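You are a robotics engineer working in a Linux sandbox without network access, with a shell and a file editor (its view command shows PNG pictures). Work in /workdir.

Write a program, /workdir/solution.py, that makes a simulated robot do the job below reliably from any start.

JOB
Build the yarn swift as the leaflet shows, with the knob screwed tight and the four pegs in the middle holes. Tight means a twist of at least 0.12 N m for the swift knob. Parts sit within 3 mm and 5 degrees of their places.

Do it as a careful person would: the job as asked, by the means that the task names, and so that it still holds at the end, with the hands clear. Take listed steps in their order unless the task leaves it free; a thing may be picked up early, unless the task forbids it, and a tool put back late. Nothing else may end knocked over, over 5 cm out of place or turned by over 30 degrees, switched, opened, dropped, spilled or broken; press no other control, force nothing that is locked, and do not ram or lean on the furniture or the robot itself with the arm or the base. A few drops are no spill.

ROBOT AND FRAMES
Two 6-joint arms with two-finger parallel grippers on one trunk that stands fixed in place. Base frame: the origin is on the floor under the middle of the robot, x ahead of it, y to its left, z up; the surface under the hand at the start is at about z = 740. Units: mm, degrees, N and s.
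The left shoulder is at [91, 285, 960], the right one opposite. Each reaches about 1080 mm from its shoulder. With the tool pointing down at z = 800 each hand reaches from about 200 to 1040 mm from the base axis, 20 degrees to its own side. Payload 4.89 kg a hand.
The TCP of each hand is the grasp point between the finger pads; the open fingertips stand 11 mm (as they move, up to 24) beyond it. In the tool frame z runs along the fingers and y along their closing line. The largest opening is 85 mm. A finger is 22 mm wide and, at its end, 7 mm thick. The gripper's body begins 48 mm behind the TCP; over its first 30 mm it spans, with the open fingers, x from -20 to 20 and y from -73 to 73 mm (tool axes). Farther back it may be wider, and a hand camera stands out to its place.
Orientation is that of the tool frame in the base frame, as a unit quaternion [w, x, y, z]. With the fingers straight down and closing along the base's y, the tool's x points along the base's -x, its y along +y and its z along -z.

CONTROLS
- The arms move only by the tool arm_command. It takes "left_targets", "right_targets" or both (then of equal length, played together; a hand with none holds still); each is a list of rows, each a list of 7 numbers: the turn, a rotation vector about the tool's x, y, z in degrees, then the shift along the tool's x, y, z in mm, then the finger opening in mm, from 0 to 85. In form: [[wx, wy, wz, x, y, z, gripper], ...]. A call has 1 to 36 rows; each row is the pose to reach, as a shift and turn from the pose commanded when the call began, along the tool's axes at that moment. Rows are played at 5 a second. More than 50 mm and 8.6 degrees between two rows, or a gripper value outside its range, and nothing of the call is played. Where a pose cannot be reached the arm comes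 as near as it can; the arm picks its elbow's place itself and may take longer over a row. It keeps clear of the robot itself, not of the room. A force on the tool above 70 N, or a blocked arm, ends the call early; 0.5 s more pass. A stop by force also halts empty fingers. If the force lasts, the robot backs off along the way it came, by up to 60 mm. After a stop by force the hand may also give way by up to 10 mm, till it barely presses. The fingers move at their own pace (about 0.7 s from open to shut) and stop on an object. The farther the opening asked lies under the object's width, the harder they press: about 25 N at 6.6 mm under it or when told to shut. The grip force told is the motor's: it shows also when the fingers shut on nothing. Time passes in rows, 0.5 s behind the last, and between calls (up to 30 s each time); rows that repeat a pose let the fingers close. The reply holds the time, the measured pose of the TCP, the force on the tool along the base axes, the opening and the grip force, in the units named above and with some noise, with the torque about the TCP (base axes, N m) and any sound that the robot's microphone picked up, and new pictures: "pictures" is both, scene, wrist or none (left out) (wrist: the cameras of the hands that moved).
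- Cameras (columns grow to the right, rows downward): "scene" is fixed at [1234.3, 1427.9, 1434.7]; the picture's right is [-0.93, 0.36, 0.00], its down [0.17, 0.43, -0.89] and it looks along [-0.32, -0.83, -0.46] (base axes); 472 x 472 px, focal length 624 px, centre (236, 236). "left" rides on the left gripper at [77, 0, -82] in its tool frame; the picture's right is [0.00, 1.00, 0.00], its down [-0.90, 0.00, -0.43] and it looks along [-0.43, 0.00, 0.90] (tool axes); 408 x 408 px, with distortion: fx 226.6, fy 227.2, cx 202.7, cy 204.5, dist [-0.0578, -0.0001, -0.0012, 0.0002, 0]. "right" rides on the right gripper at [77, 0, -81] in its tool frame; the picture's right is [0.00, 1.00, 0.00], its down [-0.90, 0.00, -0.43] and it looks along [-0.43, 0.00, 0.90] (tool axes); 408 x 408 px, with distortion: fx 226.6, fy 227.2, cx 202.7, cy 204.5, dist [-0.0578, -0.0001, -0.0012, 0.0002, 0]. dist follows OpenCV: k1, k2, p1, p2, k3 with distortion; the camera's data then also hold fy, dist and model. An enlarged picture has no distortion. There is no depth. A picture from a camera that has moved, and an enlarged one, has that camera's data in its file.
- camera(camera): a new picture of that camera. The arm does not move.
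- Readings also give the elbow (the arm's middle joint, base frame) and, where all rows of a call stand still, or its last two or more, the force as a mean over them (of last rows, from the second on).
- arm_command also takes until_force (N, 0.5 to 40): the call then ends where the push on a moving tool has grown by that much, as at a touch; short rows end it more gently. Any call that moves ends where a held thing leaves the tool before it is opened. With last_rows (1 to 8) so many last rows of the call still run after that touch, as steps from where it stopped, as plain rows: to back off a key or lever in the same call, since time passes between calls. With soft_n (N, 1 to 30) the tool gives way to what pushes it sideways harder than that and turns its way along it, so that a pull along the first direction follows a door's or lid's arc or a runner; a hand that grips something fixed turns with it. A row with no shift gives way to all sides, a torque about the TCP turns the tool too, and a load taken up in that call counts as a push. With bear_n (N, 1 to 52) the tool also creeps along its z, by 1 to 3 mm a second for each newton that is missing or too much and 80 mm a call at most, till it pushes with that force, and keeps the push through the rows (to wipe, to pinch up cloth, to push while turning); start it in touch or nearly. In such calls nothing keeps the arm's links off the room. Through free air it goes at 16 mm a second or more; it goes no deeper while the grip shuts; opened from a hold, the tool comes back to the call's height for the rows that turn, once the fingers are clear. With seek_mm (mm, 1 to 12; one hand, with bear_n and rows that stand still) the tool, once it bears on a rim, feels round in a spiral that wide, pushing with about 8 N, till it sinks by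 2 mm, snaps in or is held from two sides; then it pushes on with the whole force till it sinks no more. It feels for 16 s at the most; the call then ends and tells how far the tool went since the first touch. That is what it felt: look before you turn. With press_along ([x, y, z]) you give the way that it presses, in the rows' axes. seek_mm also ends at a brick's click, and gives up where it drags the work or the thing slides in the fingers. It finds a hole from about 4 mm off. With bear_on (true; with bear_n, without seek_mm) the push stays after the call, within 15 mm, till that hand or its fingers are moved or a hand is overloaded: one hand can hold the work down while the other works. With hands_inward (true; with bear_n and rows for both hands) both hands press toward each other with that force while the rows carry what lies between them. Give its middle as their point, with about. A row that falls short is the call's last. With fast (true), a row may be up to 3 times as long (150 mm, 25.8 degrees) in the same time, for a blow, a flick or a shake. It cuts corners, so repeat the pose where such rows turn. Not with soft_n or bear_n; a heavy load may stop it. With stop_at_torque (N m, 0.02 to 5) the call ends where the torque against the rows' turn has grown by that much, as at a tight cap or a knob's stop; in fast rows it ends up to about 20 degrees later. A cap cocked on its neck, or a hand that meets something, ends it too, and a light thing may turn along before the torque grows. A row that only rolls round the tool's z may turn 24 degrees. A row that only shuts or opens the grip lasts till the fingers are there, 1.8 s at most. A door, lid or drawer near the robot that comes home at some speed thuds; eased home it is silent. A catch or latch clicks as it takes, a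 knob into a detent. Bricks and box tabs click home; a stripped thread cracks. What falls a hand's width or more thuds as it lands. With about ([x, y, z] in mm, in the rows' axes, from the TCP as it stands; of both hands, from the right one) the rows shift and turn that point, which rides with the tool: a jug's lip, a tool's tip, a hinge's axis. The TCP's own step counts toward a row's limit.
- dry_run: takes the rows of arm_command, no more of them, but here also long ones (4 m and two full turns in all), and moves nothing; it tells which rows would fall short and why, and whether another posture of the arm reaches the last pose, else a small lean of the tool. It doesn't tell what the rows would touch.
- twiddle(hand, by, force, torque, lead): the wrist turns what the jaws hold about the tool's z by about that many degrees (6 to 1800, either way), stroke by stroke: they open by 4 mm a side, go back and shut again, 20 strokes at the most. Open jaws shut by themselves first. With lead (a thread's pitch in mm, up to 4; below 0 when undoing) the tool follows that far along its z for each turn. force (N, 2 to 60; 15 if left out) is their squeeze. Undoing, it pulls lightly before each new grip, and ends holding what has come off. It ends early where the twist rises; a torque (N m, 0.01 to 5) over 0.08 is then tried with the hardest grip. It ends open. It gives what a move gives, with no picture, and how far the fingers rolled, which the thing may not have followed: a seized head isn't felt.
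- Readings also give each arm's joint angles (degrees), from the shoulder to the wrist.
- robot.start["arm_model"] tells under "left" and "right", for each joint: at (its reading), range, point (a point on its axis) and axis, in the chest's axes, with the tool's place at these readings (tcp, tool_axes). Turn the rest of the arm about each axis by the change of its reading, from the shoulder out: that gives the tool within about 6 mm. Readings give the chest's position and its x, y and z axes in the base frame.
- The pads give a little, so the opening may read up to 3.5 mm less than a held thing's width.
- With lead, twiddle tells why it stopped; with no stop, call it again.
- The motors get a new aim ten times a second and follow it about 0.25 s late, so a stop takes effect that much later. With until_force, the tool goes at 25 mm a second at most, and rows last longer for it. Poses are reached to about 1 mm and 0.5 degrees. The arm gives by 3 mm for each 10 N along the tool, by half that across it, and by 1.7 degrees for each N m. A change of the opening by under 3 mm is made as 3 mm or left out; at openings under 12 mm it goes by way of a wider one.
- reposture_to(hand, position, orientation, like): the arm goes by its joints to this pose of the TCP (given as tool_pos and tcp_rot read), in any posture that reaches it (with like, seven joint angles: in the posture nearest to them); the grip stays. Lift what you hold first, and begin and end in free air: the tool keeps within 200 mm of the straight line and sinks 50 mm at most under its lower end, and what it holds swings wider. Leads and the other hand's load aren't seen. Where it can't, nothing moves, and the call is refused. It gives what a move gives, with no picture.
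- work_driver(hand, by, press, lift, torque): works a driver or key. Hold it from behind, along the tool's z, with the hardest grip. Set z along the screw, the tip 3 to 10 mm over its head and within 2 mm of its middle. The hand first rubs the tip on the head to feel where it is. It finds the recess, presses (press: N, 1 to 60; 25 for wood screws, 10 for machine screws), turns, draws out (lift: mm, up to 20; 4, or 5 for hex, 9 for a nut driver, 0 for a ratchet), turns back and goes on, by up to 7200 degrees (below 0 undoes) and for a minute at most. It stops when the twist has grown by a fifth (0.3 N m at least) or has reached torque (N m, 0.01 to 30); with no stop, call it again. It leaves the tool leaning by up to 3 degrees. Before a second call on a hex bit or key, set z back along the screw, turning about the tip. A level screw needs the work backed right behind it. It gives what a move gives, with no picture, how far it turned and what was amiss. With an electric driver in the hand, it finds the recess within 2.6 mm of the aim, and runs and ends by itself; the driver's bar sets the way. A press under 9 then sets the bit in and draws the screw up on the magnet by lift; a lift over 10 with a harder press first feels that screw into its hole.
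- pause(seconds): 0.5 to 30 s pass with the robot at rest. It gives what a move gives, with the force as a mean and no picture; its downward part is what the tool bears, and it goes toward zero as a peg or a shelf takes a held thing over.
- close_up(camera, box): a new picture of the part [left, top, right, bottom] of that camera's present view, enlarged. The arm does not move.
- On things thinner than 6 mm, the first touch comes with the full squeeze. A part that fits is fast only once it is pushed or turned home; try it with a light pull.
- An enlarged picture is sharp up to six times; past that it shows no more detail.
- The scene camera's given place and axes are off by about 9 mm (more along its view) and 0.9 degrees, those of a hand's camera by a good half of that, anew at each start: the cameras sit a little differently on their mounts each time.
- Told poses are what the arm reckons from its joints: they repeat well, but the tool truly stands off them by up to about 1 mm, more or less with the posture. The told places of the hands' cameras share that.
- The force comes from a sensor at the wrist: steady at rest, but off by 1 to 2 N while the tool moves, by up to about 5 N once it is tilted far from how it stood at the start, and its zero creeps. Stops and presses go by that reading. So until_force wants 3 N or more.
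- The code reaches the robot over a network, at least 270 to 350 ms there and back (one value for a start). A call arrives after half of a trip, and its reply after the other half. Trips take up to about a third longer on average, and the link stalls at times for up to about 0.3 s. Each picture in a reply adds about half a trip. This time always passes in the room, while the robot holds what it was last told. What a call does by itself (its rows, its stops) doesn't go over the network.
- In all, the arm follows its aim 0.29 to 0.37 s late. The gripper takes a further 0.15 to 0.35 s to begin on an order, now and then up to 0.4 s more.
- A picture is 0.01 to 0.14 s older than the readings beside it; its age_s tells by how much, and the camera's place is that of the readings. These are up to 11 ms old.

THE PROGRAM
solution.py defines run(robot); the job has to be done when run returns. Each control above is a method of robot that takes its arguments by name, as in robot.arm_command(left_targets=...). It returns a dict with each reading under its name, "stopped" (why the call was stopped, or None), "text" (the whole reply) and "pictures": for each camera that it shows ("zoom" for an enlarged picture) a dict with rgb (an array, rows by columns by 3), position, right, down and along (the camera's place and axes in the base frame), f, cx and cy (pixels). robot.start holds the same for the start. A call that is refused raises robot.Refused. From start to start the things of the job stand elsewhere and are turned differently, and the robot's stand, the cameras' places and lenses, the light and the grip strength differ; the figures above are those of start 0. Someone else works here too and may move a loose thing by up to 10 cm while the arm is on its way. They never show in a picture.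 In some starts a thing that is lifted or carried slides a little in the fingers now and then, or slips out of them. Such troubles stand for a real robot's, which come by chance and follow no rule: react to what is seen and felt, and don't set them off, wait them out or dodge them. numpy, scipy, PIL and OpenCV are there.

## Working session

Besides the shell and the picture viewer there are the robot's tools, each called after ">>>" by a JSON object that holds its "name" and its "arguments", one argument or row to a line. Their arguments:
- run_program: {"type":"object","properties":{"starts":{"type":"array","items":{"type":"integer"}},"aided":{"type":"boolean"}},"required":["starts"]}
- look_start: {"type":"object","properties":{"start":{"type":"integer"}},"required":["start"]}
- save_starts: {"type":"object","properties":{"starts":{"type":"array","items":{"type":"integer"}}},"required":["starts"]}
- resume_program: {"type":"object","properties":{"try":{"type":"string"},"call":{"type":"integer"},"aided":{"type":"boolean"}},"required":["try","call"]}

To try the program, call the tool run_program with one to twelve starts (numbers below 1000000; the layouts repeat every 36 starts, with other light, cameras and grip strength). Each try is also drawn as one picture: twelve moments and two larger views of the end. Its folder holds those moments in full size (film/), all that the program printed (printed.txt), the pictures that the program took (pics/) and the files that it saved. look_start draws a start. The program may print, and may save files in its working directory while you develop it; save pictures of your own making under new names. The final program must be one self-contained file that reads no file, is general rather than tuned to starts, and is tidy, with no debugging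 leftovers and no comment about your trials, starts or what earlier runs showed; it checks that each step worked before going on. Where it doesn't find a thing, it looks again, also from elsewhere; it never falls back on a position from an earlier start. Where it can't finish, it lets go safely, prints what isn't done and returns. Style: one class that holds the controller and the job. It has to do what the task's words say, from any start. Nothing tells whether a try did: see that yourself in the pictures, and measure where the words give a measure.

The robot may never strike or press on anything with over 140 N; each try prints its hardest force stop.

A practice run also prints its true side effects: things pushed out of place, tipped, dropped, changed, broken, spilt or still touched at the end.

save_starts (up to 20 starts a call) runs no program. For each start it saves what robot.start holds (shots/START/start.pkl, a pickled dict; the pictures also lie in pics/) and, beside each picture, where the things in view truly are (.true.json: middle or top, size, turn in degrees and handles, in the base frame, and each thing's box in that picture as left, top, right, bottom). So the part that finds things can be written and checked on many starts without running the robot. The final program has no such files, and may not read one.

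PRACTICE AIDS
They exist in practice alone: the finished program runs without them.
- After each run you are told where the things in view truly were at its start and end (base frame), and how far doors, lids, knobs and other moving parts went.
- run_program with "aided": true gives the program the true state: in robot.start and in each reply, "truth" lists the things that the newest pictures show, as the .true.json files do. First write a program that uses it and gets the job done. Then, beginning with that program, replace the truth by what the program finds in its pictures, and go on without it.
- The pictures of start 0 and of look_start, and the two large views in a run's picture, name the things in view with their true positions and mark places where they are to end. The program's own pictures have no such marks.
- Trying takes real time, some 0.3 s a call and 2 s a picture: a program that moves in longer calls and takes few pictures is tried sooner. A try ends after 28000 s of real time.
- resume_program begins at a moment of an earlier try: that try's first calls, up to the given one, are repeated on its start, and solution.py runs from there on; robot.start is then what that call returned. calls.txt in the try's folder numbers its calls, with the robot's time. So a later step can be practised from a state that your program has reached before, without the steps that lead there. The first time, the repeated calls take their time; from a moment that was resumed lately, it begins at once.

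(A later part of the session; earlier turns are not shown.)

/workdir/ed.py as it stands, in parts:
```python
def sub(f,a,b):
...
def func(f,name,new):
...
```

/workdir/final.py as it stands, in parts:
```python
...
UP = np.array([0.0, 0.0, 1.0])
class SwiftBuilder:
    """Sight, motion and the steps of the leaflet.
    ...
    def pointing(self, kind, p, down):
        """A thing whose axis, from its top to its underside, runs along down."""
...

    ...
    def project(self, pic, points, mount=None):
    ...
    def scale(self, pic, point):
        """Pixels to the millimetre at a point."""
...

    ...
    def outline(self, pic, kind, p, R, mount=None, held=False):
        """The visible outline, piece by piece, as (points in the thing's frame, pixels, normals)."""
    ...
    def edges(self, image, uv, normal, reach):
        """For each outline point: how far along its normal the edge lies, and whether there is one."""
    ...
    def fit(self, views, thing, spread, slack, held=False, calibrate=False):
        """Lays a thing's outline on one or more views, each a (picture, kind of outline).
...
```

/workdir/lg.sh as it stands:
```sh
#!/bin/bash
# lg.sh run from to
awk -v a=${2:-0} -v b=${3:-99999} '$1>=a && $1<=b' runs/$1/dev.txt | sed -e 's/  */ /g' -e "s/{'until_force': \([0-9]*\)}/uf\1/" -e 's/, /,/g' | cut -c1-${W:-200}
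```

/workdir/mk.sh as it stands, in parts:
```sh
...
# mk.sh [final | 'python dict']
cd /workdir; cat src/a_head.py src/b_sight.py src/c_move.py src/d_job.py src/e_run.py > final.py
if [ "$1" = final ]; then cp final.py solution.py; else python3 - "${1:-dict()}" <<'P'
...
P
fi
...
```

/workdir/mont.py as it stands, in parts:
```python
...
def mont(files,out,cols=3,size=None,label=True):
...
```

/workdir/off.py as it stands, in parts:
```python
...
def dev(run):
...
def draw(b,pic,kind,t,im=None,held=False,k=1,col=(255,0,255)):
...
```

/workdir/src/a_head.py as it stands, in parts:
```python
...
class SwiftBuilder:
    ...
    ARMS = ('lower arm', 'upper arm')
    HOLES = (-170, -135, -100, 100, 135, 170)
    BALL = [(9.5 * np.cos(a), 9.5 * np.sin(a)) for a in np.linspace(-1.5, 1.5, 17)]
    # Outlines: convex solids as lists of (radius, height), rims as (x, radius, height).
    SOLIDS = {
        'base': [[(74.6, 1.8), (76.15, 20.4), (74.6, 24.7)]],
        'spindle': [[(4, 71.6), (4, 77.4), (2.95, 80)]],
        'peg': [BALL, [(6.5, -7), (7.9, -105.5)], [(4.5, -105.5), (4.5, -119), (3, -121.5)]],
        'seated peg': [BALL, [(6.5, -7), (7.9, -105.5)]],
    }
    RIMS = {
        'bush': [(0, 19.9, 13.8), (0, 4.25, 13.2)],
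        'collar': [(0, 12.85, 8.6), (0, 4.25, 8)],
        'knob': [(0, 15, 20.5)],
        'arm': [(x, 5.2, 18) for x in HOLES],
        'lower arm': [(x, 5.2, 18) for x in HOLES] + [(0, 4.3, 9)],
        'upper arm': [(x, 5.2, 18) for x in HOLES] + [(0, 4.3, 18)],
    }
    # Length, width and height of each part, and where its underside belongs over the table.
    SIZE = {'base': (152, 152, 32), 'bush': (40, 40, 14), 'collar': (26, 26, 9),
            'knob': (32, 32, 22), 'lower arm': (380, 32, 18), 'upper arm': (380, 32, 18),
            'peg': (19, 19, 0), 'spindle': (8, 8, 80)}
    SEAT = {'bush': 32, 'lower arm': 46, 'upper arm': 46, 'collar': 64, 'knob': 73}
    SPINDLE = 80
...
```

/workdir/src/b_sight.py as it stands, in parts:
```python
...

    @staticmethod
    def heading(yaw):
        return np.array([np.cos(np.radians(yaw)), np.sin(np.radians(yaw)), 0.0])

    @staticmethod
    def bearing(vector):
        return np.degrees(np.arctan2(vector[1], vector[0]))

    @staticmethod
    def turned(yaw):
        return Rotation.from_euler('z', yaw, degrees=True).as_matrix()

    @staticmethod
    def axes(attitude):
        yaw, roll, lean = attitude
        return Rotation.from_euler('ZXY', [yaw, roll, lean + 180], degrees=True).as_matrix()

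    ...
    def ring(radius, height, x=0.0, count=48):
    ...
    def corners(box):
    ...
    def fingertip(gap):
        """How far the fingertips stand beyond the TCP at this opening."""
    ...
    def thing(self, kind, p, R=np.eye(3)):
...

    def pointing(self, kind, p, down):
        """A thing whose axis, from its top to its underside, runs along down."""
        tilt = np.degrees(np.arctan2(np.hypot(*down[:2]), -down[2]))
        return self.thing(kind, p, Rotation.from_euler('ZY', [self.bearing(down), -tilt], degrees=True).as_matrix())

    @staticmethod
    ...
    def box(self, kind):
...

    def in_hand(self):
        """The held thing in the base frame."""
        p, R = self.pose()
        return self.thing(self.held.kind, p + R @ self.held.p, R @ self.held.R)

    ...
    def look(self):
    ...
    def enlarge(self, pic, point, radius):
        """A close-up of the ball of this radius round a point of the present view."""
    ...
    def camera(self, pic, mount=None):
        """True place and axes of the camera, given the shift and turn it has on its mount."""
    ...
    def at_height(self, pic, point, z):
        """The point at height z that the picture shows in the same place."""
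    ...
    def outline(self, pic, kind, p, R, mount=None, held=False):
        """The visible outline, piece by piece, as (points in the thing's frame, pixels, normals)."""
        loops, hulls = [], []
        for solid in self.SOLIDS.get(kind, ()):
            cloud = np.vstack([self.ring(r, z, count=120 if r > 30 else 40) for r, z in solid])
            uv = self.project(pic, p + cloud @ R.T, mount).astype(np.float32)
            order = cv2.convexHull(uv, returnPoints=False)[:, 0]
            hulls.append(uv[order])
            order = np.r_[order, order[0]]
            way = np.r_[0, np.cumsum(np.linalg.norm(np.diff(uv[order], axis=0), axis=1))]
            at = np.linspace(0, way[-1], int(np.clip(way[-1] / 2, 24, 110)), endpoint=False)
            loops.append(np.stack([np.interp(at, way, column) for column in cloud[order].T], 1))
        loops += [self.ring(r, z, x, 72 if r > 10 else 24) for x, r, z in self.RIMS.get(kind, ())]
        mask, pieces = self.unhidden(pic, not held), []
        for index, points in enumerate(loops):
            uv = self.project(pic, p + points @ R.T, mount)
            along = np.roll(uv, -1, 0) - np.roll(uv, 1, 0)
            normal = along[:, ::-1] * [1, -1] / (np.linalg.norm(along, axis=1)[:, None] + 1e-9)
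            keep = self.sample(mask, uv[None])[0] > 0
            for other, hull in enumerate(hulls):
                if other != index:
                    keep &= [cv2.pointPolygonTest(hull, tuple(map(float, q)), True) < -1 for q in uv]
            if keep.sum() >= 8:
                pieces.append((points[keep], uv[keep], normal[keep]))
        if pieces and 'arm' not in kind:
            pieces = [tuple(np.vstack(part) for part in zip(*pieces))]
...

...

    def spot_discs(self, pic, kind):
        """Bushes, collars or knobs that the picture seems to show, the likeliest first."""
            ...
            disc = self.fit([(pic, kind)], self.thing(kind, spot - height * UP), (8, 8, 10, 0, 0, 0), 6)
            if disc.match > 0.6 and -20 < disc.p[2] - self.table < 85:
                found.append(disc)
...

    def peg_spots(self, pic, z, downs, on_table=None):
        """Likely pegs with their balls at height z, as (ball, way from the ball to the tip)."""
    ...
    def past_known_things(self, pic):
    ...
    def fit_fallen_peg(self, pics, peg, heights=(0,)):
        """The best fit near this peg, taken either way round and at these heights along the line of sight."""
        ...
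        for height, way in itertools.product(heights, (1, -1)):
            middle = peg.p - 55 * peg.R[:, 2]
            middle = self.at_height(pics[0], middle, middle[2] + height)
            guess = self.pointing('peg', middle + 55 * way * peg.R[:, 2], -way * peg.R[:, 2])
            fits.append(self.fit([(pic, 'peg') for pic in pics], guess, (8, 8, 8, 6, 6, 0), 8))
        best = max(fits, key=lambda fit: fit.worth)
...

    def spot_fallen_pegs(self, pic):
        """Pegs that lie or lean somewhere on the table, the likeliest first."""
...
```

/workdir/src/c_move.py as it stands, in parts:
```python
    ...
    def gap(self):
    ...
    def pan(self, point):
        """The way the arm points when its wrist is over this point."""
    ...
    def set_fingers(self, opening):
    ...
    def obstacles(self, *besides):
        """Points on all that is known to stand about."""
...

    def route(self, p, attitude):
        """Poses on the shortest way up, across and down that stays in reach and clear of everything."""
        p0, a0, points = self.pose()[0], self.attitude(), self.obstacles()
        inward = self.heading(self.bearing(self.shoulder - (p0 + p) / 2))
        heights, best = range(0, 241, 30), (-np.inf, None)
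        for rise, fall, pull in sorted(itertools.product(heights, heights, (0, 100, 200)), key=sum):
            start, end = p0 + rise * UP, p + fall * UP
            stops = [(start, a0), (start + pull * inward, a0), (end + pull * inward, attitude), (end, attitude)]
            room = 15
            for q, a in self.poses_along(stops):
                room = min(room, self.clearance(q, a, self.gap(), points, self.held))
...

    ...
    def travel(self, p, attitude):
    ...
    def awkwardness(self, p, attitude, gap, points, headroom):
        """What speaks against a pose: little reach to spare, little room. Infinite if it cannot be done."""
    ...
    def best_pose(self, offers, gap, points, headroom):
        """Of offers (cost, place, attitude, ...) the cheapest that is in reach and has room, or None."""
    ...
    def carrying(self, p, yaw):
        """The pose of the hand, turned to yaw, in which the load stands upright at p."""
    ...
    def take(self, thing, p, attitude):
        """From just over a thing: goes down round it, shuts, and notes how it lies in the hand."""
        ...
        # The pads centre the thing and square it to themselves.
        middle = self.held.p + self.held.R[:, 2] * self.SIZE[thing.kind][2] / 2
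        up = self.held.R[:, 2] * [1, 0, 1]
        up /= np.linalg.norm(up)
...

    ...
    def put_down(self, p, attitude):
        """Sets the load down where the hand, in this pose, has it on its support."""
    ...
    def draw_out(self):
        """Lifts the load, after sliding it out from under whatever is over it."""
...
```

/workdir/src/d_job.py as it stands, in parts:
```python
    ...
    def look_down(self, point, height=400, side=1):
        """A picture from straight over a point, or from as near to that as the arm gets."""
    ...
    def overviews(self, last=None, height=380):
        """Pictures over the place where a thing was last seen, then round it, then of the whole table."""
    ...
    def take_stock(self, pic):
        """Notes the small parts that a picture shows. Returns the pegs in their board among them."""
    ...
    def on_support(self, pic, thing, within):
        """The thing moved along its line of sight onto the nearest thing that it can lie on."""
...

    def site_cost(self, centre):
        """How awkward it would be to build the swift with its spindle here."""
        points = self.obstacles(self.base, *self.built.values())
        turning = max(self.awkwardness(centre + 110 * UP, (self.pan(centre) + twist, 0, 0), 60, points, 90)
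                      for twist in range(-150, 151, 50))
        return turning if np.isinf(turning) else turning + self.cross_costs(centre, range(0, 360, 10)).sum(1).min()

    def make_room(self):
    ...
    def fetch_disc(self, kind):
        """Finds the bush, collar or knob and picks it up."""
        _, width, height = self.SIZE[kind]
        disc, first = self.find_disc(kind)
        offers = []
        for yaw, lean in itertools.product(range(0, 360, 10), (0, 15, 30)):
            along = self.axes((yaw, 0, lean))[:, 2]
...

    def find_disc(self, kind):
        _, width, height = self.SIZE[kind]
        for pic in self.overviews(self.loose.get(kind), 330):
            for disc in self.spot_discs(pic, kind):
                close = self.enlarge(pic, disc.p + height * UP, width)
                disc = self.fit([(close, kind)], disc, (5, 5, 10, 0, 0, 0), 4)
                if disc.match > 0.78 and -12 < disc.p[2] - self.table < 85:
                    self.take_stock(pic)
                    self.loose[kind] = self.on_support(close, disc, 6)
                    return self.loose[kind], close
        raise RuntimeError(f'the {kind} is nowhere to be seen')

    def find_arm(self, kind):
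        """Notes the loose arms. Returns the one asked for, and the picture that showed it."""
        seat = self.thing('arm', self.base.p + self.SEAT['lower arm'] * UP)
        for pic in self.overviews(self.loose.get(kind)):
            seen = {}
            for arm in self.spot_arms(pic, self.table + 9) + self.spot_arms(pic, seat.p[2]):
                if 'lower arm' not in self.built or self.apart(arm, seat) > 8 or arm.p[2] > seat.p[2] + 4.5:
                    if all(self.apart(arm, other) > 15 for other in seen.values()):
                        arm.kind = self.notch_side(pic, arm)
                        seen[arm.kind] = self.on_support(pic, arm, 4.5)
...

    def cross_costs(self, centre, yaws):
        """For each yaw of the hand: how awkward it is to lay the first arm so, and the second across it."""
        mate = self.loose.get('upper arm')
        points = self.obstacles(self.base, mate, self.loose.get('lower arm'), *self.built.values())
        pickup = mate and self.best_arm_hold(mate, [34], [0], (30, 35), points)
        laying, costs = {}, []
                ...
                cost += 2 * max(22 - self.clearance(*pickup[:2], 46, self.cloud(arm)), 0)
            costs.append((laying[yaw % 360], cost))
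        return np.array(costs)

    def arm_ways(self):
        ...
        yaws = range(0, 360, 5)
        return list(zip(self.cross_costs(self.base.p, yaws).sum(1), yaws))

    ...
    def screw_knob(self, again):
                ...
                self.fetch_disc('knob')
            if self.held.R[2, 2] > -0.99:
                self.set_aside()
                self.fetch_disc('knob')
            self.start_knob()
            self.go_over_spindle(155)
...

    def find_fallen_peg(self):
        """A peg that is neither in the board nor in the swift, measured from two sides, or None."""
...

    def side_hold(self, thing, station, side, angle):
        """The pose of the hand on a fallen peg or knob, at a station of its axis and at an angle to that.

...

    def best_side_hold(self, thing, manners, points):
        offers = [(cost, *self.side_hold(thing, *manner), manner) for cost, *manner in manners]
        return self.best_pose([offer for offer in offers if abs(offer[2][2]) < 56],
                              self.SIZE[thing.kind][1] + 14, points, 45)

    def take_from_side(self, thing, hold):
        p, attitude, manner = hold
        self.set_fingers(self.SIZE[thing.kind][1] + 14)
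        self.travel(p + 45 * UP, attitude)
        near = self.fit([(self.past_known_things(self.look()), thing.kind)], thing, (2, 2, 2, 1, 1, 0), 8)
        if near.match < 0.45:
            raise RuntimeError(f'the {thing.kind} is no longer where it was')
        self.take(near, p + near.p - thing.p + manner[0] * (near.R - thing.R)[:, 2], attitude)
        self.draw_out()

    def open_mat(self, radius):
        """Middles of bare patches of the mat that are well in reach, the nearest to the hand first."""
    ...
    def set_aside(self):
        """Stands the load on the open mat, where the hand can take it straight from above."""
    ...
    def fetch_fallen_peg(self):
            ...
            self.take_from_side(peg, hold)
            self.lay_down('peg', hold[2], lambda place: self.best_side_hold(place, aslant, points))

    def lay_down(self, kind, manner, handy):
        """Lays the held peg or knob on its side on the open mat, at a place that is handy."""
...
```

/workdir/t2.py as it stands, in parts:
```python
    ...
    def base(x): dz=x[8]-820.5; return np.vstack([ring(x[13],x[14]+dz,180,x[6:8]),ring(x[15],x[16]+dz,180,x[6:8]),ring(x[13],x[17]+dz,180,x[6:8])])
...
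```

View /workdir/tmp/a.png

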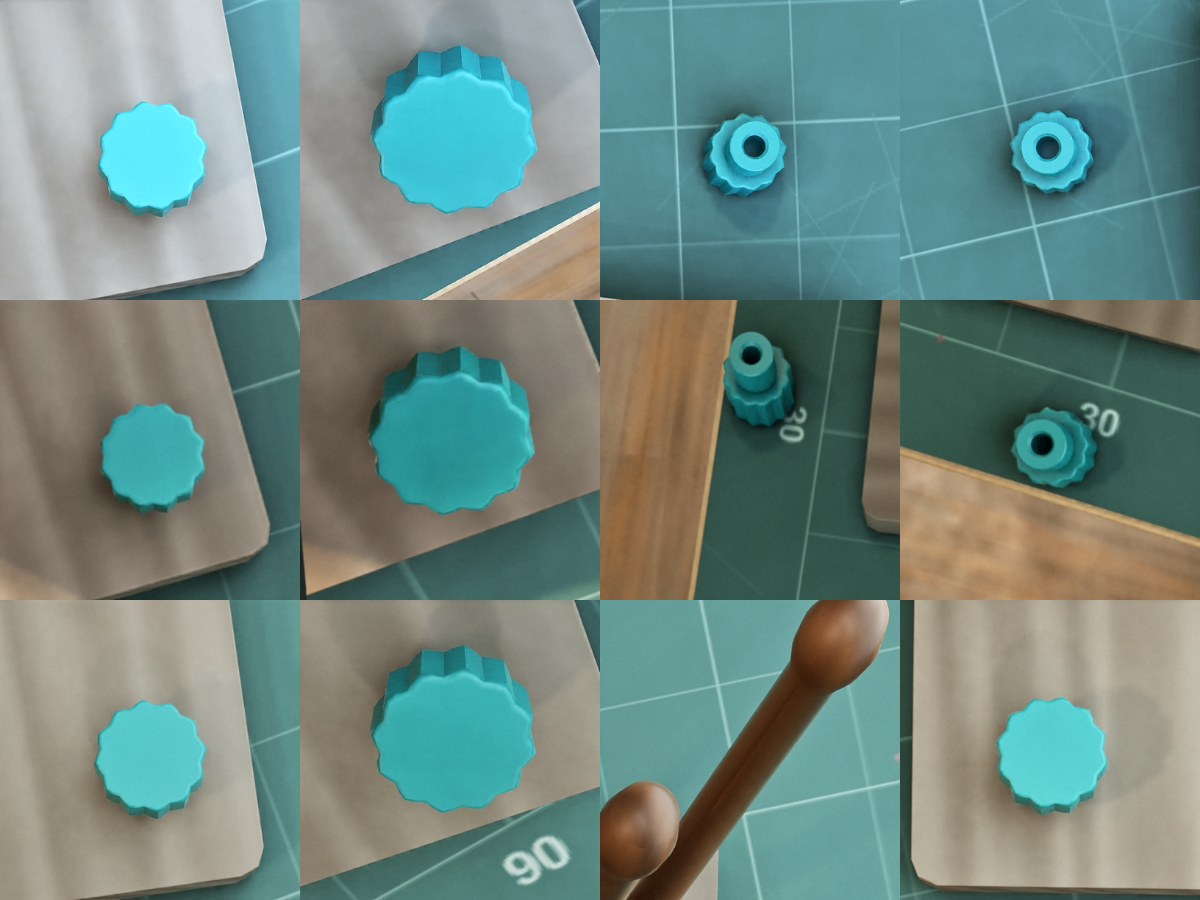

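```bash
cd /workdir && ./lg.sh 027_start4 80 420 | grep -v "fit#\|travel<look_down\|set_fingers\|settle" | cut -c1-150 | head -60
```

```text
 84.0 cmd fetch_disc<fit_disc<build [582.5,198.7,819.3] [100. 0. 0.] g 39.6 F [-0.3,0.3,-0.3] load [582.5 198.8 795.2] 
 88.5 FAULT drop bush [827. 280. 848.]
 93.2 pause [826.8,280.0,871.7] 0.0 None []
 93.2 cmd travel<line_up<fit_disc [826.8,280.0,871.7] [105. 0. 0.] g 0.0 F [-1.1,-1.1,0.0] 
 93.2 !!!!! RuntimeError('the bush has left the fingers')
 101.2 site_cost 58.0 [833. 256. 740.]
 112.6 cmd travel<make_room<fit_disc [833.2,256.6,867.2] [135. 0. -0.] g 34.3 F [-1.1,-0.3,0.1] 
 119.1 cmd take<take<make_room [833.9,256.2,822.0] [135. 0. -0.] g 34.3 F [-0.4,-1.7,-0.2] uf5 
 126.8 cmd make_room<fit_disc<build [903.1,295.7,819.8] [135. 0. 0.] g 7.9 F [-0.7,-1.2,-3.8] uf15 load [903.1 295.7 737.9] 
 130.4 cmd make_room<fit_disc<build [938.2,316.2,820.4] [135. 0. 0.] g 7.9 F [-0.6,-0.7,-3.9] uf15 load [938.2 316.2 738.5] 
 135.3 cmd make_room<fit_disc<build [937.8,315.6,869.1] [135. 0. 0.] g 33.7 F [-1.1,-1.4,-0.6] 
 143.6 cmd travel<go_over_spindle<fit_disc [938.4,318.4,880.4] [135. 0. 0.] g 85.1 F [-0.4,-0.6,0.6] 
 161.4 cmd travel<fetch_disc<fit_disc [931.6,342.6,871.2] [50. 0. -0.] g 56.3 F [0.0,-0.5,-0.6] 
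 163.1 cmd travel<fetch_disc<fit_disc [931.9,341.9,840.8] [50. -0. -0.] g 56.3 F [-0.6,-0.5,0.2] 
 171.2 cmd take<take<fetch_disc [932.0,341.8,796.4] [50. -0. -0.] g 56.3 F [-0.8,-1.3,0.2] uf5 
 175.8 cmd fetch_disc<fit_disc<build [932.6,342.1,831.1] [50. -0. -0.] g 38.7 F [-0.8,-1.0,0.0] load [932.8 342.3 806.6] 
 177.1 cmd travel<line_up<fit_disc [932.6,342.0,860.7] [50. -0. -0.] g 38.7 F [0.0,-1.2,-0.7] load [932.8 342.2 836.2] 
 178.9 cmd travel<line_up<fit_disc [954.7,334.7,873.1] [45. 0. 0.] g 38.7 F [-0.7,-0.5,-0.2] load [954.8 334.9 848.6] 
 182.1 cmd line_up<fit_disc<build [936.8,317.1,862.1] [45. -0. -0.] g 38.7 F [-0.1,-0.4,0.1] load [938.2 318.3 835.8] 
 187.3 cmd slide_on<fit_disc<build [936.6,316.8,843.5] [45. 0. 0.] g 38.7 F [0.1,-0.7,-0.5] uf4 TOUCH load [937.8 318.1 817.2] 
 189.7 cmd slide_on<fit_disc<build [936.6,316.8,836.3] [45. 0. 0.] g 38.7 F [-0.7,-0.7,-0.2] uf8 TOUCH load [937.7 318. 810. ] 
 214.0 cmd slide_on<fit_disc<build [939.6,318.5,796.2] [45. -0. 0.] g 38.7 F [-1.9,-1.3,0.1] {'bear_n': 6,'seek_mm': 3} load [940.7 319.6 769.9] ['the
 218.4 cmd release<slide_on<fit_disc [941.2,319.0,841.2] [45. -0. 0.] g 53.9 F [-1.0,0.0,-0.8] 
 220.4 ===== lower arm on the spindle
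 220.4 site_cost 0.4 [940. 319. 740.]
 240.5 cmd travel<take_arm<shift_arm [1032.4,512.8,820.4] [144. 0. 30.] g 46.0 F [-0.8,-2.2,-0.7] 
 247.9 cmd take<take<take_arm [1033.9,512.3,775.9] [144. 0. 30.] g 46.0 F [-0.5,-2.1,-0.9] uf5 
 252.0 cmd shift_arm<fetch_arm<fit_arm [1033.9,512.4,806.0] [144. 0. 30.] g 31.9 F [0.1,-1.9,-3.0] load [1069.2 486.3 778.9] 
 253.9 cmd travel<put_down<shift_arm [970.5,459.2,826.7] [144. -0. 30.] g 31.9 F [0.0,-0.6,-3.0] load [1006. 433.2 799.8] 
 255.6 cmd travel<put_down<shift_arm [969.8,459.6,796.2] [144. -0. 30.] g 31.9 F [-0.4,-1.7,-2.2] load [1005.4 433.7 769.3] 
 261.9 cmd put_down<shift_arm<fetch_arm [970.1,460.2,767.1] [143. -0. 30.] g 31.9 F [-0.2,-1.0,-0.8] uf4 TOUCH load [1005.6 433.9 740.4] 
 266.3 cmd release<put_down<shift_arm [970.0,460.3,812.1] [143. 0. 30.] g 46.4 F [-0.6,-1.6,-1.4] 
 278.8 cmd travel<take_arm<shift_arm [1068.7,568.0,822.4] [144. -6. 35.] g 46.4 F [-0.9,-1.8,-1.6] 
 286.3 cmd take<take<take_arm [1070.3,568.2,778.5] [144. -6. 35.] g 46.4 F [-0.3,-2.4,-1.8] uf5 
 290.3 cmd shift_arm<fetch_arm<fit_arm [1069.8,568.1,807.7] [144. -6. 35.] g 32.3 F [0.0,-2.4,-3.4] load [1110.3 542.2 777.7] 
 291.6 cmd travel<put_down<shift_arm [1069.7,568.1,837.9] [144. -6. 35.] g 32.3 F [-0.7,-2.1,-2.6] load [1110.2 542.2 807.9] 
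 293.4 cmd travel<put_down<shift_arm [1018.8,566.6,837.6] [144. -6. 35.] g 32.3 F [-0.2,-2.7,-2.8] load [1059.4 540.9 807.6] 
 295.1 cmd travel<put_down<shift_arm [1019.6,567.4,808.0] [144. -6. 35.] g 32.3 F [-0.5,-2.7,-2.7] load [1060.2 541.7 778. ] 
 301.5 cmd put_down<shift_arm<fetch_arm [1019.1,566.7,780.5] [144. -6. 35.] g 32.3 F [-0.4,-2.0,-0.4] uf4 TOUCH load [1059.8 540.8 750.8] 
 305.9 cmd release<put_down<shift_arm [1019.3,566.7,825.2] [144. -6. 35.] g 46.4 F [-0.8,-2.1,-1.5] 
 315.4 !!!!! RuntimeError('there is no room to lay the lower arm aside')
 333.8 site_cost 0.8 [940. 319. 740.]
 360.9 cmd travel<take_arm<shift_arm [1021.7,564.9,823.6] [143. -8. 30.] g 46.4 F [-0.9,-2.4,-0.9] 
 368.5 cmd take<take<take_arm [1020.5,565.6,779.3] [143. -8. 30.] g 46.4 F [0.2,-2.3,-1.0] uf5 
 372.4 cmd shift_arm<fetch_arm<fit_arm [1021.3,565.5,809.1] [143. -8. 30.] g 32.3 F [-1.2,-1.8,-2.5] load [1060.8 541.2 777.5] 
 373.8 cmd travel<put_down<shift_arm [1021.2,565.3,838.1] [143. -8. 30.] g 32.3 F [-0.4,-2.3,-2.6] load [1060.7 541.1 806.5] 
 376.8 cmd travel<put_down<shift_arm [805.4,478.4,890.6] [83. -8. 30.] g 32.3 F [-0.5,-0.5,-0.9] load [804.4 432. 859.2] 
 379.1 cmd travel<put_down<shift_arm [805.7,478.3,799.6] [83. -8. 30.] g 32.3 F [-0.6,-0.6,-0.4] load [804.6 431.8 768.2] 
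 385.3 cmd put_down<shift_arm<fetch_arm [806.4,478.6,773.2] [83. -8. 30.] g 32.3 F [0.1,0.4,1.4] uf4 TOUCH load [804.9 432.1 741.9] 
 389.7 cmd release<put_down<shift_arm [806.2,478.5,818.1] [83. -8. 30.] g 46.4 F [-0.2,0.3,-0.8] 
 402.9 cmd travel<take_arm<fetch_arm [808.9,476.1,812.1] [82. -0. 30.] g 46.4 F [-0.2,1.0,0.4] 
 410.5 cmd take<take<take_arm [810.3,477.7,767.4] [82. -0. 30.] g 46.4 F [-0.3,0.5,0.6] uf5 
 414.8 cmd fetch_arm<fit_arm<build [810.3,477.3,807.3] [82. 0. 30.] g 31.9 F [0.5,0.6,-1.1] load [804. 433.4 779.9] 
 418.7 cmd travel<line_up<fit_arm [889.7,301.2,892.0] [165. 0. 30.] g 31.9 F [-0.5,-1.7,-2.7] load [932.6 289.3 864.8] 
```

```bash
cd /workdir && python3 - <<'E'
from off import *
b,d=dev('027_start5')
for i in (74,76,82,86,88,96):
    p=d['pics'][i]; print(i,p['who'],p['position'],round(p['f']))
SwiftBuilder.SOLIDS['fk']=[[(15.2,10.5),(15.2,21.5)],[(9,0),(9,10)]]
SwiftBuilder.RIMS['ku']=[(0,8.7,0),(0,4,0),(0,15,10.5)]
t=b.pointing('knob',[836,444,762],UP)
ims=[]
for i in (74,76,82,86):
    p=d['pics'][i]
    f=[f for f in d['fits'] if f['views'][-1][0]==i][0]
    t=b.pointing('knob',np.r_[f['res'].p[:2],b.table+22],UP)
    r=b.fit([(p,'ku')],t,(8,8,3,0,0,0),15); print(r.p.round(1),r.match)
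    u,v=b.project(p,r.p).astype(int); h=int(32*b.scale(p,r.p))
    im=draw(b,p,'fk',r,k=3); im=draw(b,p,'ku',r,im,k=3,col=(255,255,0))
    im=np.pad(im,((300,300),(300,300),(0,0)))[300+3*(v-h):300+3*(v+h),300+3*(u-h):300+3*(u+h)]
    ims.append(cv2.resize(im,(500,500),interpolation=cv2.INTER_AREA))
mont(ims,'tmp/a.png',2)
E
```

```text
74 find_disc<fetch_disc<screw_knob [ 768.2  328.9 1149.1] 1186
76 find_disc<fetch_disc<screw_knob [ 797.6  562.8 1138.5] 1320
82 find_disc<fetch_disc<screw_knob [ 879.8  583.8 1140.3] 1341
86 find_disc<fetch_disc<screw_knob [ 538.6  657.9 1139.7] 1198
88 find_disc<fetch_disc<screw_knob [ 775.5  853.  1139.3] 1279
96 find_disc<fetch_disc<screw_knob [ 798.5  563.2 1138.8] 1320
[901.  671.5 762.1] 0.5833333333333334
[900.1 670.7 761.8] 0.7083333333333334
[900.  670.  764.6] 0.6583333333333333
[898.5 669.2 763.9] 0.5666666666666667
```

View /workdir/tmp/a.png

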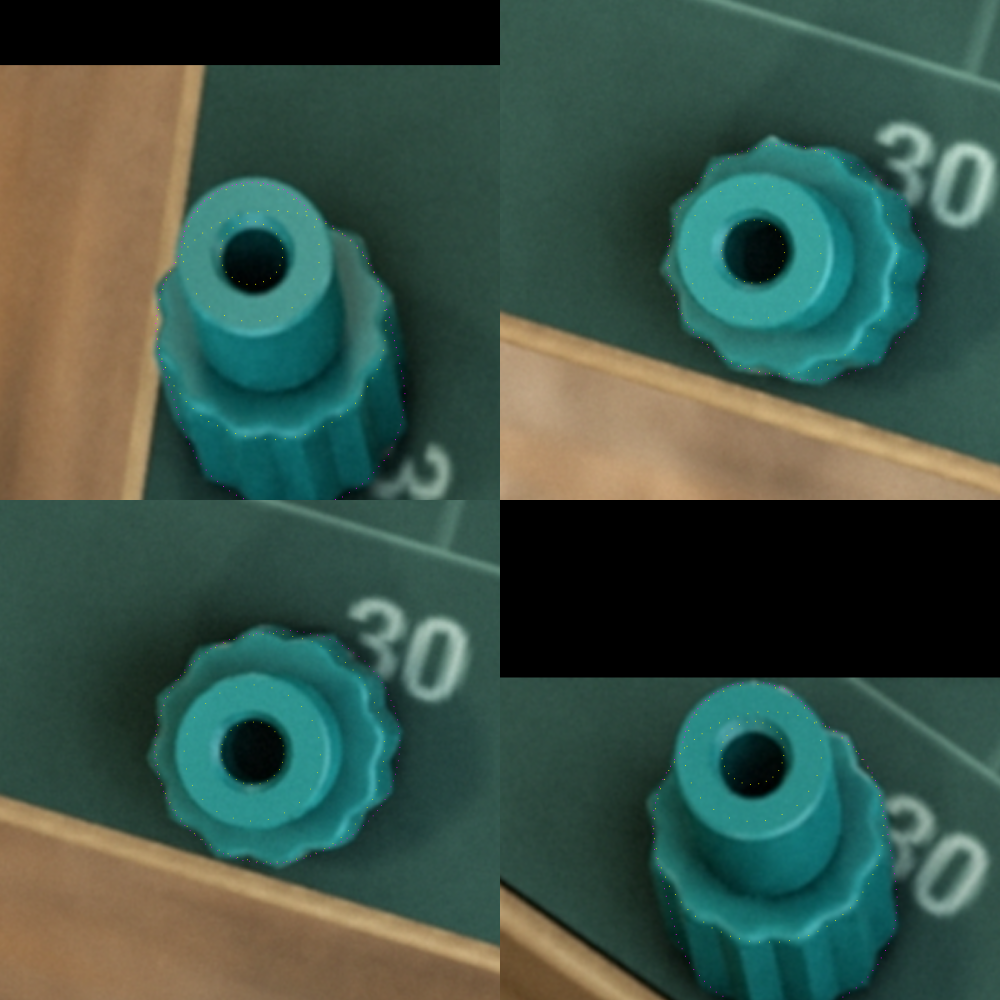

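```bash
cd /workdir && cp -r src src_v2 && python3 - <<'E'
from ed import *
sub('a_head.py',"""        'seated peg': [BALL, [(6.5, -7), (7.9, -105.5)]],
""","""        'seated peg': [BALL, [(6.5, -7), (7.9, -105.5)]],
        'fallen knob': [[(15.2, 10.5), (15.2, 21.5)], [(9.7, 0), (9.7, 10.5)]],
""")
sub('a_head.py',"""        'knob': [(0, 15, 20.5)],
""","""        'knob': [(0, 15, 20.5)],
        'fallen knob': [(0, 15, 20.5), (0, 9.5, 0), (0, 4.2, 0)],
""")
sub('a_head.py',"""    def pointing(self, kind, p, down):
        \"\"\"A thing whose axis, from its top to its underside, runs along down.\"\"\"
        tilt = np.degrees(np.arctan2(np.hypot(*down[:2]), -down[2]))
        return self.thing(kind, p, Rotation.from_euler('ZY', [self.bearing(down), -tilt], degrees=True).as_matrix())
""","""    def pointing(self, kind, p, down):
        \"\"\"A thing whose axis, from its top to its underside, runs along down.\"\"\"
        tilt = np.degrees(np.arctan2(np.hypot(*down[:2]), -down[2]))
        return self.thing(kind, p, self.tipped(self.bearing(down), tilt))
""") if False else None
sub('b_sight.py',"""        return self.thing(kind, p, Rotation.from_euler('ZY', [self.bearing(down), -tilt], degrees=True).as_matrix())
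""","""        return self.thing(kind, p, self.turned(self.bearing(down), tilt))
""")
sub('b_sight.py',"""    def turned(yaw):
        return Rotation.from_euler('z', yaw, degrees=True).as_matrix()
""","""    def turned(yaw, tilt=0):
        return Rotation.from_euler('ZY', [yaw, -tilt], degrees=True).as_matrix()
""")
sub('b_sight.py',"""    def in_hand(self):
""","""    def middle(self, thing):
        return thing.p + np.mean(self.box(thing.kind)[2]) * thing.R[:, 2]

    def in_hand(self):
""")
sub('b_sight.py',"""        loops += [self.ring(r, z, x, 72 if r > 10 else 24) for x, r, z in self.RIMS.get(kind, ())]
""","""        eye_height = (self.camera(pic, mount)[0] - p) @ R[:, 2]
        loops += [self.ring(r, z, x, 72 if r > 9 else 24) for x, r, z in self.RIMS.get(kind, ())
                  if (eye_height > z) == (z > 0)]
""")
sub('b_sight.py',"                if other != index:\n","                if other != index < len(hulls):\n")
sub('b_sight.py',"""    def spot_discs(self, pic, kind):""","""    def spot_discs(self, pic, kind, least=0.6):""")
sub('b_sight.py',"if disc.match > 0.6 and -20 < disc.p[2] - self.table < 85:","if disc.match >= least and -20 < disc.p[2] - self.table < 85:")
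sub('b_sight.py',"""    def peg_spots(self, pic, z, downs, on_table=None):""","""    @staticmethod
    def whole(kind):
        \"\"\"The kind of outline that holds however the thing lies.\"\"\"
        return 'fallen knob' if kind == 'knob' else kind

    def fit_fallen_disc(self, pic, disc):
        \"\"\"The best fit of a bush, collar or knob that leans or lies tipped over about where this one is.\"\"\"
        tilts, fits = (55, 90, 180) if disc.kind == 'knob' else (25, 55), []
        for tilt in tilts:
            for way in range(0, 360, 30 if tilt < 180 else 360):
                guess = self.thing(disc.kind, disc.p, self.turned(way, tilt))
                guess.p += self.middle(disc) - self.middle(guess)
                fits.append(self.fit([(pic, self.whole(disc.kind))], guess, (8, 8, 8, 10, 10, 0), 8))
        return max(fits, key=lambda fit: fit.match * fit.worth)

    def peg_spots(self, pic, z, downs, on_table=None):""")
sub('b_sight.py',"""            middle = peg.p - 55 * peg.R[:, 2]
            middle = self.at_height(pics[0], middle, middle[2] + height)
            guess = self.pointing('peg', middle + 55 * way * peg.R[:, 2], -way * peg.R[:, 2])
""","""            middle = self.at_height(pics[0], self.middle(peg), self.middle(peg)[2] + height)
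            guess = self.pointing('peg', middle + way * (peg.p - self.middle(peg)), -way * peg.R[:, 2])
""")
# routes
sub('c_move.py',"""        inward = self.heading(self.bearing(self.shoulder - (p0 + p) / 2))
        heights, best = range(0, 241, 30), (-np.inf, None)
        for rise, fall, pull in sorted(itertools.product(heights, heights, (0, 100, 200)), key=sum):
            start, end = p0 + rise * UP, p + fall * UP
            stops = [(start, a0), (start + pull * inward, a0), (end + pull * inward, attitude), (end, attitude)]
""","""        heights, best = range(0, 241, 30), (-np.inf, None)
        ways = itertools.product(heights, heights, (0, 50, 100, 200))
        for rise, fall, pull in sorted(ways, key=lambda way: np.dot(way, (1, 1, 4 if self.held else 1))):
            start, end = p0 + rise * UP, p + fall * UP
            stops = [(start, a0), (self.nearer(start, pull), a0), (self.nearer(end, pull), attitude), (end, attitude)]
""")
sub('c_move.py',"""    def route(self, p, attitude):
        \"\"\"Poses on the shortest way up, across and down that stays in reach and clear of everything.\"\"\"
""","""    def nearer(self, p, pull):
        \"\"\"The point drawn toward the shoulder, if it lies far out, where the arm cannot rise high.\"\"\"
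        inward = (self.shoulder - p) * [1, 1, 0]
        far = np.linalg.norm(inward)
        return p + inward / far * np.clip(far - 600, 0, pull)

    def route(self, p, attitude):
        \"\"\"Poses on the shortest way up, across and down that stays in reach and clear of everything.

        A load rather goes higher than nearer to the robot, where the table ends.
        \"\"\"
""")
sub('c_move.py',"""        middle = self.held.p + self.held.R[:, 2] * self.SIZE[thing.kind][2] / 2
""","""        middle = self.held.p + self.held.R[:, 2] * self.SIZE[thing.kind][2] / 2
""")
# site cost
sub('d_job.py',"""        points = self.obstacles(self.base, *self.built.values())
        turning = max(self.awkwardness(centre + 110 * UP, (self.pan(centre) + twist, 0, 0), 60, points, 90)
                      for twist in range(-150, 151, 50))
        return turning if np.isinf(turning) else turning + self.cross_costs(centre, range(0, 360, 10)).sum(1).min()
""","""        points = self.beside_the_cross()
        turning = max(self.awkwardness(centre + 110 * UP, (self.pan(centre) + twist, 0, 0), 60, points, 90)
                      for twist in range(-150, 151, 50))
        return turning if np.isinf(turning) else turning + min(self.cross_costs(centre, range(0, 360, 10)))
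""")
sub('d_job.py',"""    def site_cost(self, centre):
""","""    def beside_the_cross(self):
        \"\"\"Points on the things that will still stand about once the arms are on the spindle.\"\"\"
        return self.obstacles(self.base, *self.built.values(), *map(self.loose.get, ('bush', *self.ARMS)))

    def site_cost(self, centre):
""")
sub('d_job.py',"""    def cross_costs(self, centre, yaws):
        \"\"\"For each yaw of the hand: how awkward it is to lay the first arm so, and the second across it.\"\"\"
        mate = self.loose.get('upper arm')
        points = self.obstacles(self.base, mate, self.loose.get('lower arm'), *self.built.values())
""","""    def cross_costs(self, centre, yaws, mate=None):
        \"\"\"For each yaw of the hand: how awkward it is to lay the first arm so, and its mate across it.\"\"\"
        points = self.beside_the_cross()
""")
sub('d_job.py',"""            costs.append((laying[yaw % 360], cost))
        return np.array(costs)
""","""            costs.append(laying[yaw] + cost)
        return costs
""")
sub('d_job.py',"list(zip(self.cross_costs(self.base.p, yaws).sum(1), yaws))","list(zip(self.cross_costs(self.base.p, yaws, self.loose.get('upper arm')), yaws))")
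# discs
sub('d_job.py',"""        \"\"\"Finds the bush, collar or knob and picks it up.\"\"\"
        _, width, height = self.SIZE[kind]
        disc, first = self.find_disc(kind)
        offers = []
""","""        \"\"\"Finds the bush, collar or knob, stands it up if it has fallen over, and takes it from above.\"\"\"
        for _ in range(4):
            disc, pic = self.find_disc(kind)
            if self.tilt(disc) > 1:
                self.right_disc(disc)
                continue
            self.take_disc(disc, pic)
            if kind != 'knob' or self.held.R[2, 2] < -0.99:
                return
            self.set_aside()
        raise RuntimeError(f'the {kind} cannot be stood up')

    def take_disc(self, disc, first):
        kind, offers = disc.kind, []
        _, width, height = self.SIZE[kind]
""")
func('d_job.py','find_disc','''    def find_disc(self, kind):
        """The bush, collar or knob, and the close-up that showed it."""
        _, width, height = self.SIZE[kind]
        for pic in self.overviews(self.loose.get(kind), 330):
            self.take_stock(pic)
            discs = self.spot_discs(pic, kind, 0.3)
            for disc in sorted(discs, key=lambda disc: disc.match < 0.6):
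                close = self.enlarge(pic, disc.p + height * UP, width)
                flat = self.fit([(close, kind)], disc, (5, 5, 10, 0, 0, 0), 4)
                if kind == 'knob' or flat.match < 0.78:
                    fallen = self.fit_fallen_disc(close, disc)
                    if fallen.match > 0.75 and self.tilt(fallen) > 8:
                        fallen = self.measure_fallen(fallen, close)
                        if fallen:
                            return fallen, close
                        break
                if flat.match >= 0.78 and -12 < flat.p[2] - self.table < 85:
                    self.loose[kind] = self.on_support(close, flat, 6)
                    return self.loose[kind], close
        raise RuntimeError(f'the {kind} is nowhere to be seen')
''')
sub('d_job.py',"""            if self.held.R[2, 2] > -0.99:
                self.set_aside()
                self.fetch_disc('knob')
""","""""")
func('d_job.py','find_fallen_peg','''    def measure_fallen(self, thing, first):
        """A fallen part, seen in a first close-up, measured from another side too; None if the two disagree."""
        middle, across = self.middle(thing), self.bearing(thing.R[:, 2]) + 90
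        asides = [middle + 90 * self.heading(across + turn) for turn in (0, 180)]
        for aside in sorted(asides, key=lambda aside: -np.linalg.norm(aside - first['position'])):
            pic = self.look_down(aside, 290)
            second = self.past_known_things(self.enlarge(pic, middle, 95 if thing.kind == 'peg' else 45))
            if thing.kind == 'peg':
                both = self.fit_fallen_peg([first, second], thing, (0, -20, 20, -40, 40))
            else:
                views = [(pic, self.whole(thing.kind)) for pic in (first, second)]
                both = self.fit(views, thing, (15, 15, 15, 8, 8, 0), 15)
            if both.match > 0.65 and both.worth > (200 if thing.kind == 'peg' else 60):
                self.loose[thing.kind] = self.pointing(thing.kind, both.p, -both.R[:, 2])
                return self.loose[thing.kind]
        return None

    def find_fallen_peg(self):
        """A peg that is neither in the board nor in the swift, or None."""
        for pic in self.overviews(self.loose.pop('peg'), 330):
            self.take_stock(pic)
            for peg in self.spot_fallen_pegs(pic)[:3]:
                close = self.past_known_things(self.enlarge(pic, self.middle(peg), 85))
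                peg = self.fit_fallen_peg([close], peg)
                if peg.match > 0.7:
                    peg = self.measure_fallen(peg, close)
                    if peg:
                        return peg
                    break
            if len(self.pegs) + len(self.seated) >= 4:
                break
        return None
''')
func('d_job.py','side_hold','''    def side_hold(self, thing, station, side, angle, turn=0):
        """The pose of the hand on a fallen part, at a station of its axis and at an angle to that.

        The part sits as deep between the pads as the surface under it allows.
        """
        width, point = self.SIZE[thing.kind][1], thing.p + station * thing.R[:, 2]
        attitude = np.array([self.bearing(-thing.R[:, 2]) + 90 + 90 * side + turn, 0, side * (self.tilt(thing) - angle)])
        lowest = (thing.p + self.corners(self.box(thing.kind)) @ thing.R.T)[:, 2].min()
        lean = np.radians(attitude[2])
        inset = min(width / 2 - 1, point[2] - lowest - 1, 10) / (abs(np.sin(lean)) + np.cos(lean))
        on_pad = [(inset - 11) * np.sign(round(lean, 1)), 0, self.fingertip(width) - inset]
        return point - self.axes(attitude) @ on_pad, attitude
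''')
func('d_job.py','best_side_hold','''    def best_side_hold(self, thing, manners, points):
        """The best of manners (cost, station, side, angle); a part on its head can be taken from all sides."""
        turns = range(0, 360, 20) if self.tilt(thing) > 172 else [0]
        offers = [(cost, *self.side_hold(thing, *manner, turn), manner[0]) for cost, *manner in manners for turn in turns]
        return self.best_pose([offer for offer in offers if -46 < offer[2][2] < 56],
                              self.SIZE[thing.kind][1] + 14, points, 45)
''')
func('d_job.py','take_from_side','''    def take_from_side(self, thing, hold):
        p, attitude, station = hold
        self.set_fingers(self.SIZE[thing.kind][1] + 14)
        self.travel(p + 45 * UP, attitude)
        views = [(self.past_known_things(self.look()), self.whole(thing.kind))]
        near = self.fit(views, thing, (2, 2, 2, 1, 1, 0), 8)
        if near.match < 0.45:
            raise RuntimeError(f'the {thing.kind} is no longer where it was')
        self.take(near, p + near.p - thing.p + station * (near.R - thing.R)[:, 2], attitude)
        self.draw_out()
''')
func('d_job.py','set_aside','''    def set_aside(self, handy=lambda place: True):
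        """Sets the load on the open mat at a handy place: a peg lying, other parts as upright as the hand can."""
        kind, upright = self.held.kind, self.carrying(UP, 0)[1][2]
        leans = [(upright + tilt + 180) % 360 - 180 for tilt in (0, 90, -90, 180) if tilt % 180 or kind != 'peg']
        lean = min(leans, key=lambda lean: max(-45 - lean, lean - 55, 0))
        body = self.held.p + self.corners(self.box(kind)) @ self.held.R.T
        for spot, yaw in ((spot, yaw) for spot in self.open_mat(70 if kind == 'peg' else 50) for yaw in range(0, 360, 30)):
            attitude = np.array([yaw, 0, np.clip(lean, -42, 52)])
            R = self.axes(attitude)
            p = spot - np.r_[(R @ body.mean(0))[:2], (body @ R[2]).min()]
            if self.awkwardness(p, attitude, self.gap() + 14, self.obstacles(), 45) < 5:
                if handy(self.thing(kind, p + R @ self.held.p, R @ self.held.R)):
                    self.put_down(p, attitude)
                    return
        raise RuntimeError(f'there is no room to set the {kind} down')

    def right_disc(self, disc):
        """Turns a fallen bush, collar or knob upright, or by a quarter turn at least if it lies on its head."""
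        station = self.SIZE[disc.kind][2] / 2 + 6 * (disc.kind == 'knob' and self.tilt(disc) < 135)
        manners = [(100 * ((angle + 40 + 5 * side) // 90) + abs(angle - self.tilt(disc)) / 5 + 3 * (side < 0),
                    station, side, angle) for side in (1, -1) for angle in range(0, 181, 10)]
        hold = self.best_side_hold(disc, manners, self.obstacles(disc))
        if not hold:
            raise RuntimeError(f'the hand cannot get at the fallen {disc.kind}')
        self.take_from_side(disc, hold)
        self.set_aside(lambda place: self.tilt(place) < 20 or self.best_side_hold(
            place, [(0, station, 1, self.tilt(place) - 50)], self.obstacles()))
''')
func('d_job.py','lay_down','')
sub('d_job.py',"self.lay_down('peg', hold[2], lambda place: self.best_side_hold(place, aslant, points))","self.set_aside(lambda place: self.best_side_hold(place, aslant, points))")
E
cat ed.py; grep -n "def check_peg" -B6 src/d_job.py; ./mk.sh
```

```text
def sub(f,a,b):
    p='/workdir/src/'+f; s=open(p).read(); assert s.count(a)==1,(s.count(a),a); open(p,'w').write(s.replace(a,b))
def func(f,name,new):
    import re
    p='/workdir/src/'+f; s=open(p).read()
    m=re.search(r'(    @staticmethod\n)?    def '+name+r'\(.*?(?=\n\n    (?:def |@|# ---)|\n*\Z)',s,re.S); assert m,name
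    new=new.strip('\n')
    if new: s=s[:m.start()]+new+s[m.end():]
    else: s=s[:m.start()]+s[m.end():].lstrip('\n')
    open(p,'w').write(s)
789-            hold = self.best_side_hold(peg, manners, points)
790-            if not hold:
791-                raise RuntimeError('the hand cannot get at the fallen peg')
792-            self.take_from_side(peg, hold)
793-            self.set_aside(lambda place: self.best_side_hold(place, aslant, points))
794-
795:    def check_peg(self, pic):
1767 final.py
```

```bash
cd /workdir && cat > t20.py <<'E'
from off import *
import time
for run in sys.argv[1:]:
    b,d=dev(run); out=[]
    for i,f in enumerate(d['fits']):
        if f['who']=='find_disc':
            b.mount=f['mount']; b.table=f['table']; p=d['pics'][f['views'][0][0]]; k=f['views'][0][1]
            if k=='knob' or f['match']<0.78:
                t=time.time(); r=b.fit_fallen_disc(p,f['thing'])
                out.append(f"{p['id']}{k[0]} {f['match']:.2f}>{r.match:.2f}/{b.tilt(r):.0f}/z{r.p[2]:.0f}")
    print(run[4:],'; '.join(out[:12]),round(time.time()-t,1))
E
for r in 027_start{0,1,2,3,4,5} 026_start{10,12,13,16,18,19}; do python3 t20.py $r & done; wait; nproc
```

```text
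start13 48k 0.94>0.69/45/z750 229.9
start16 57k 0.94>0.72/36/z749 229.6
start0 78k 0.89>0.68/46/z753 229.9
start18 48k 0.93>0.69/46/z749 230.2
start10 60k 0.94>0.69/35/z749 230.3
start12 61k 0.93>0.67/46/z750 230.1
start2 81k 0.97>0.66/44/z753 230.6
start3 85k 1.00>0.69/37/z750; 93k 0.54>0.69/54/z768; 94k 0.99>0.68/48/z754 3.9
start4 89k 0.93>0.68/42/z751; 98k 0.93>0.83/178/z768; 102k 0.90>0.83/175/z766; 114k 0.85>0.84/178/z767; 134k 0.92>0.84/178/z770 1.8
start5 65k 0.97>0.68/41/z751; 74k 0.71>0.83/179/z778; 76k 0.72>0.91/177/z771; 82k 0.78>0.83/178/z772; 86k 0.71>0.79/177/z769; 88k 0.76>0.77/178/z773; 96k 0.75>0.89/177/z771; 112k 0.65>0.89/176/z768; 114k 0.78>0.86/177/z772; 120k 0.82>0.83/178/z773; 134k 0.82>0.86/178/z770; 142k 0.94>0.85/173/z764 2.0
2
```

```bash
cd /workdir && export OMP_NUM_THREADS=1 OPENBLAS_NUM_THREADS=1 && cat > t21.py <<'E'
from off import *
for run,ids in (('027_start5',(74,76,82,96)),('027_start4',(98,102))):
    b,d=dev(run)
    for i in ids:
        p=d['pics'][i]; f=[f for f in d['fits'] if f['views'][-1][0]==i][0]
        t=b.pointing('knob',b.at_height(p,f['res'].p+20*UP,b.table+11)+11*UP,UP)
        r=b.fit([(p,'fallen knob')],t,(8,8,0,0,0,0),8)
        (pts,uv,n),=b.outline(p,'fallen knob',r.p,r.R); s=b.scale(p,r.p)
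        o,fo=b.edges(p['smooth'],uv,n,1.6*s); rad=np.hypot(*pts[:,:2].T).round()
        out=np.sign(((uv-b.project(p,r.p+np.outer(pts[:,2],r.R[:,2])))*n).sum(1))
        print(i,round(r.match,2),[(k,int((rad==k).sum()),round(float(fo[rad==k].mean()),2),round(float(np.median((o*out)[(rad==k)&fo])/s),2)) for k in set(rad.astype(int).tolist()) if ((rad==k)&fo).any()])
E
python3 t21.py
```

```text
74 0.73 [(9, 1, 1.0, 0.17), (10, 107, 0.99, 0.15), (4, 24, 1.0, -0.13), (15, 89, 0.98, 0.11)]
76 0.89 [(9, 1, 1.0, 0.3), (10, 71, 1.0, 0.35), (4, 24, 1.0, 0.01), (15, 110, 0.96, -0.05)]
82 0.85 [(9, 1, 1.0, 0.14), (10, 71, 1.0, 0.43), (4, 24, 1.0, -0.01), (15, 110, 0.98, 0.07)]
96 0.88 [(9, 1, 1.0, 1.45), (10, 71, 1.0, 0.38), (4, 24, 1.0, -0.01), (15, 110, 0.98, -0.03)]
98 0.83 [(9, 1, 1.0, 0.46), (10, 71, 1.0, 0.29), (4, 24, 1.0, 0.11), (15, 110, 0.95, -0.11)]
102 0.85 [(9, 1, 1.0, 0.23), (10, 71, 1.0, 0.24), (4, 24, 1.0, 0.13), (15, 110, 0.98, -0.27)]
```

```bash
cd /workdir && python3 - <<'E'
from ed import *
sub('a_head.py',"[(9.7, 0), (9.7, 10.5)]","[(9.9, 0), (9.9, 10.5)]")
sub('a_head.py',"(0, 9.5, 0), (0, 4.2, 0)]","(0, 9.85, 0), (0, 4.2, 0)]")
sub('d_job.py',"if fallen.match > 0.75 and self.tilt(fallen) > 8:","if self.tilt(fallen) > 8 and fallen.match > (0.68 if self.tilt(fallen) > 135 else max(flat.match, 0.72)):")
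E
grep -n "the knob has left" -B1 runs/027_start{4,5}/dev.txt | cut -c1-150; ./mk.sh "dict(resume=('027_start4', 660), last=5)"
```

```text
runs/027_start4/dev.txt-284- 658.3 cmd travel<line_up<start_knob [616.5, 262.3, 853.5] [87.  0. -0.] g 0.0 F [-0.4, -0.7, -0.2]    
runs/027_start4/dev.txt:285: 658.3 !!!!! RuntimeError('the knob has left the fingers')
--
runs/027_start5/dev.txt-209- 416.9 cmd travel<line_up<start_knob [817.8, 396.1, 877.8] [75.  0.  0.] g 0.0 F [0.0, 0.2, -0.1]    
runs/027_start5/dev.txt:210: 416.9 !!!!! RuntimeError('the knob has left the fingers')
snap 5 True 663.2 ['306 663.2 s arm_command\n'] 306
1767 final.py
```

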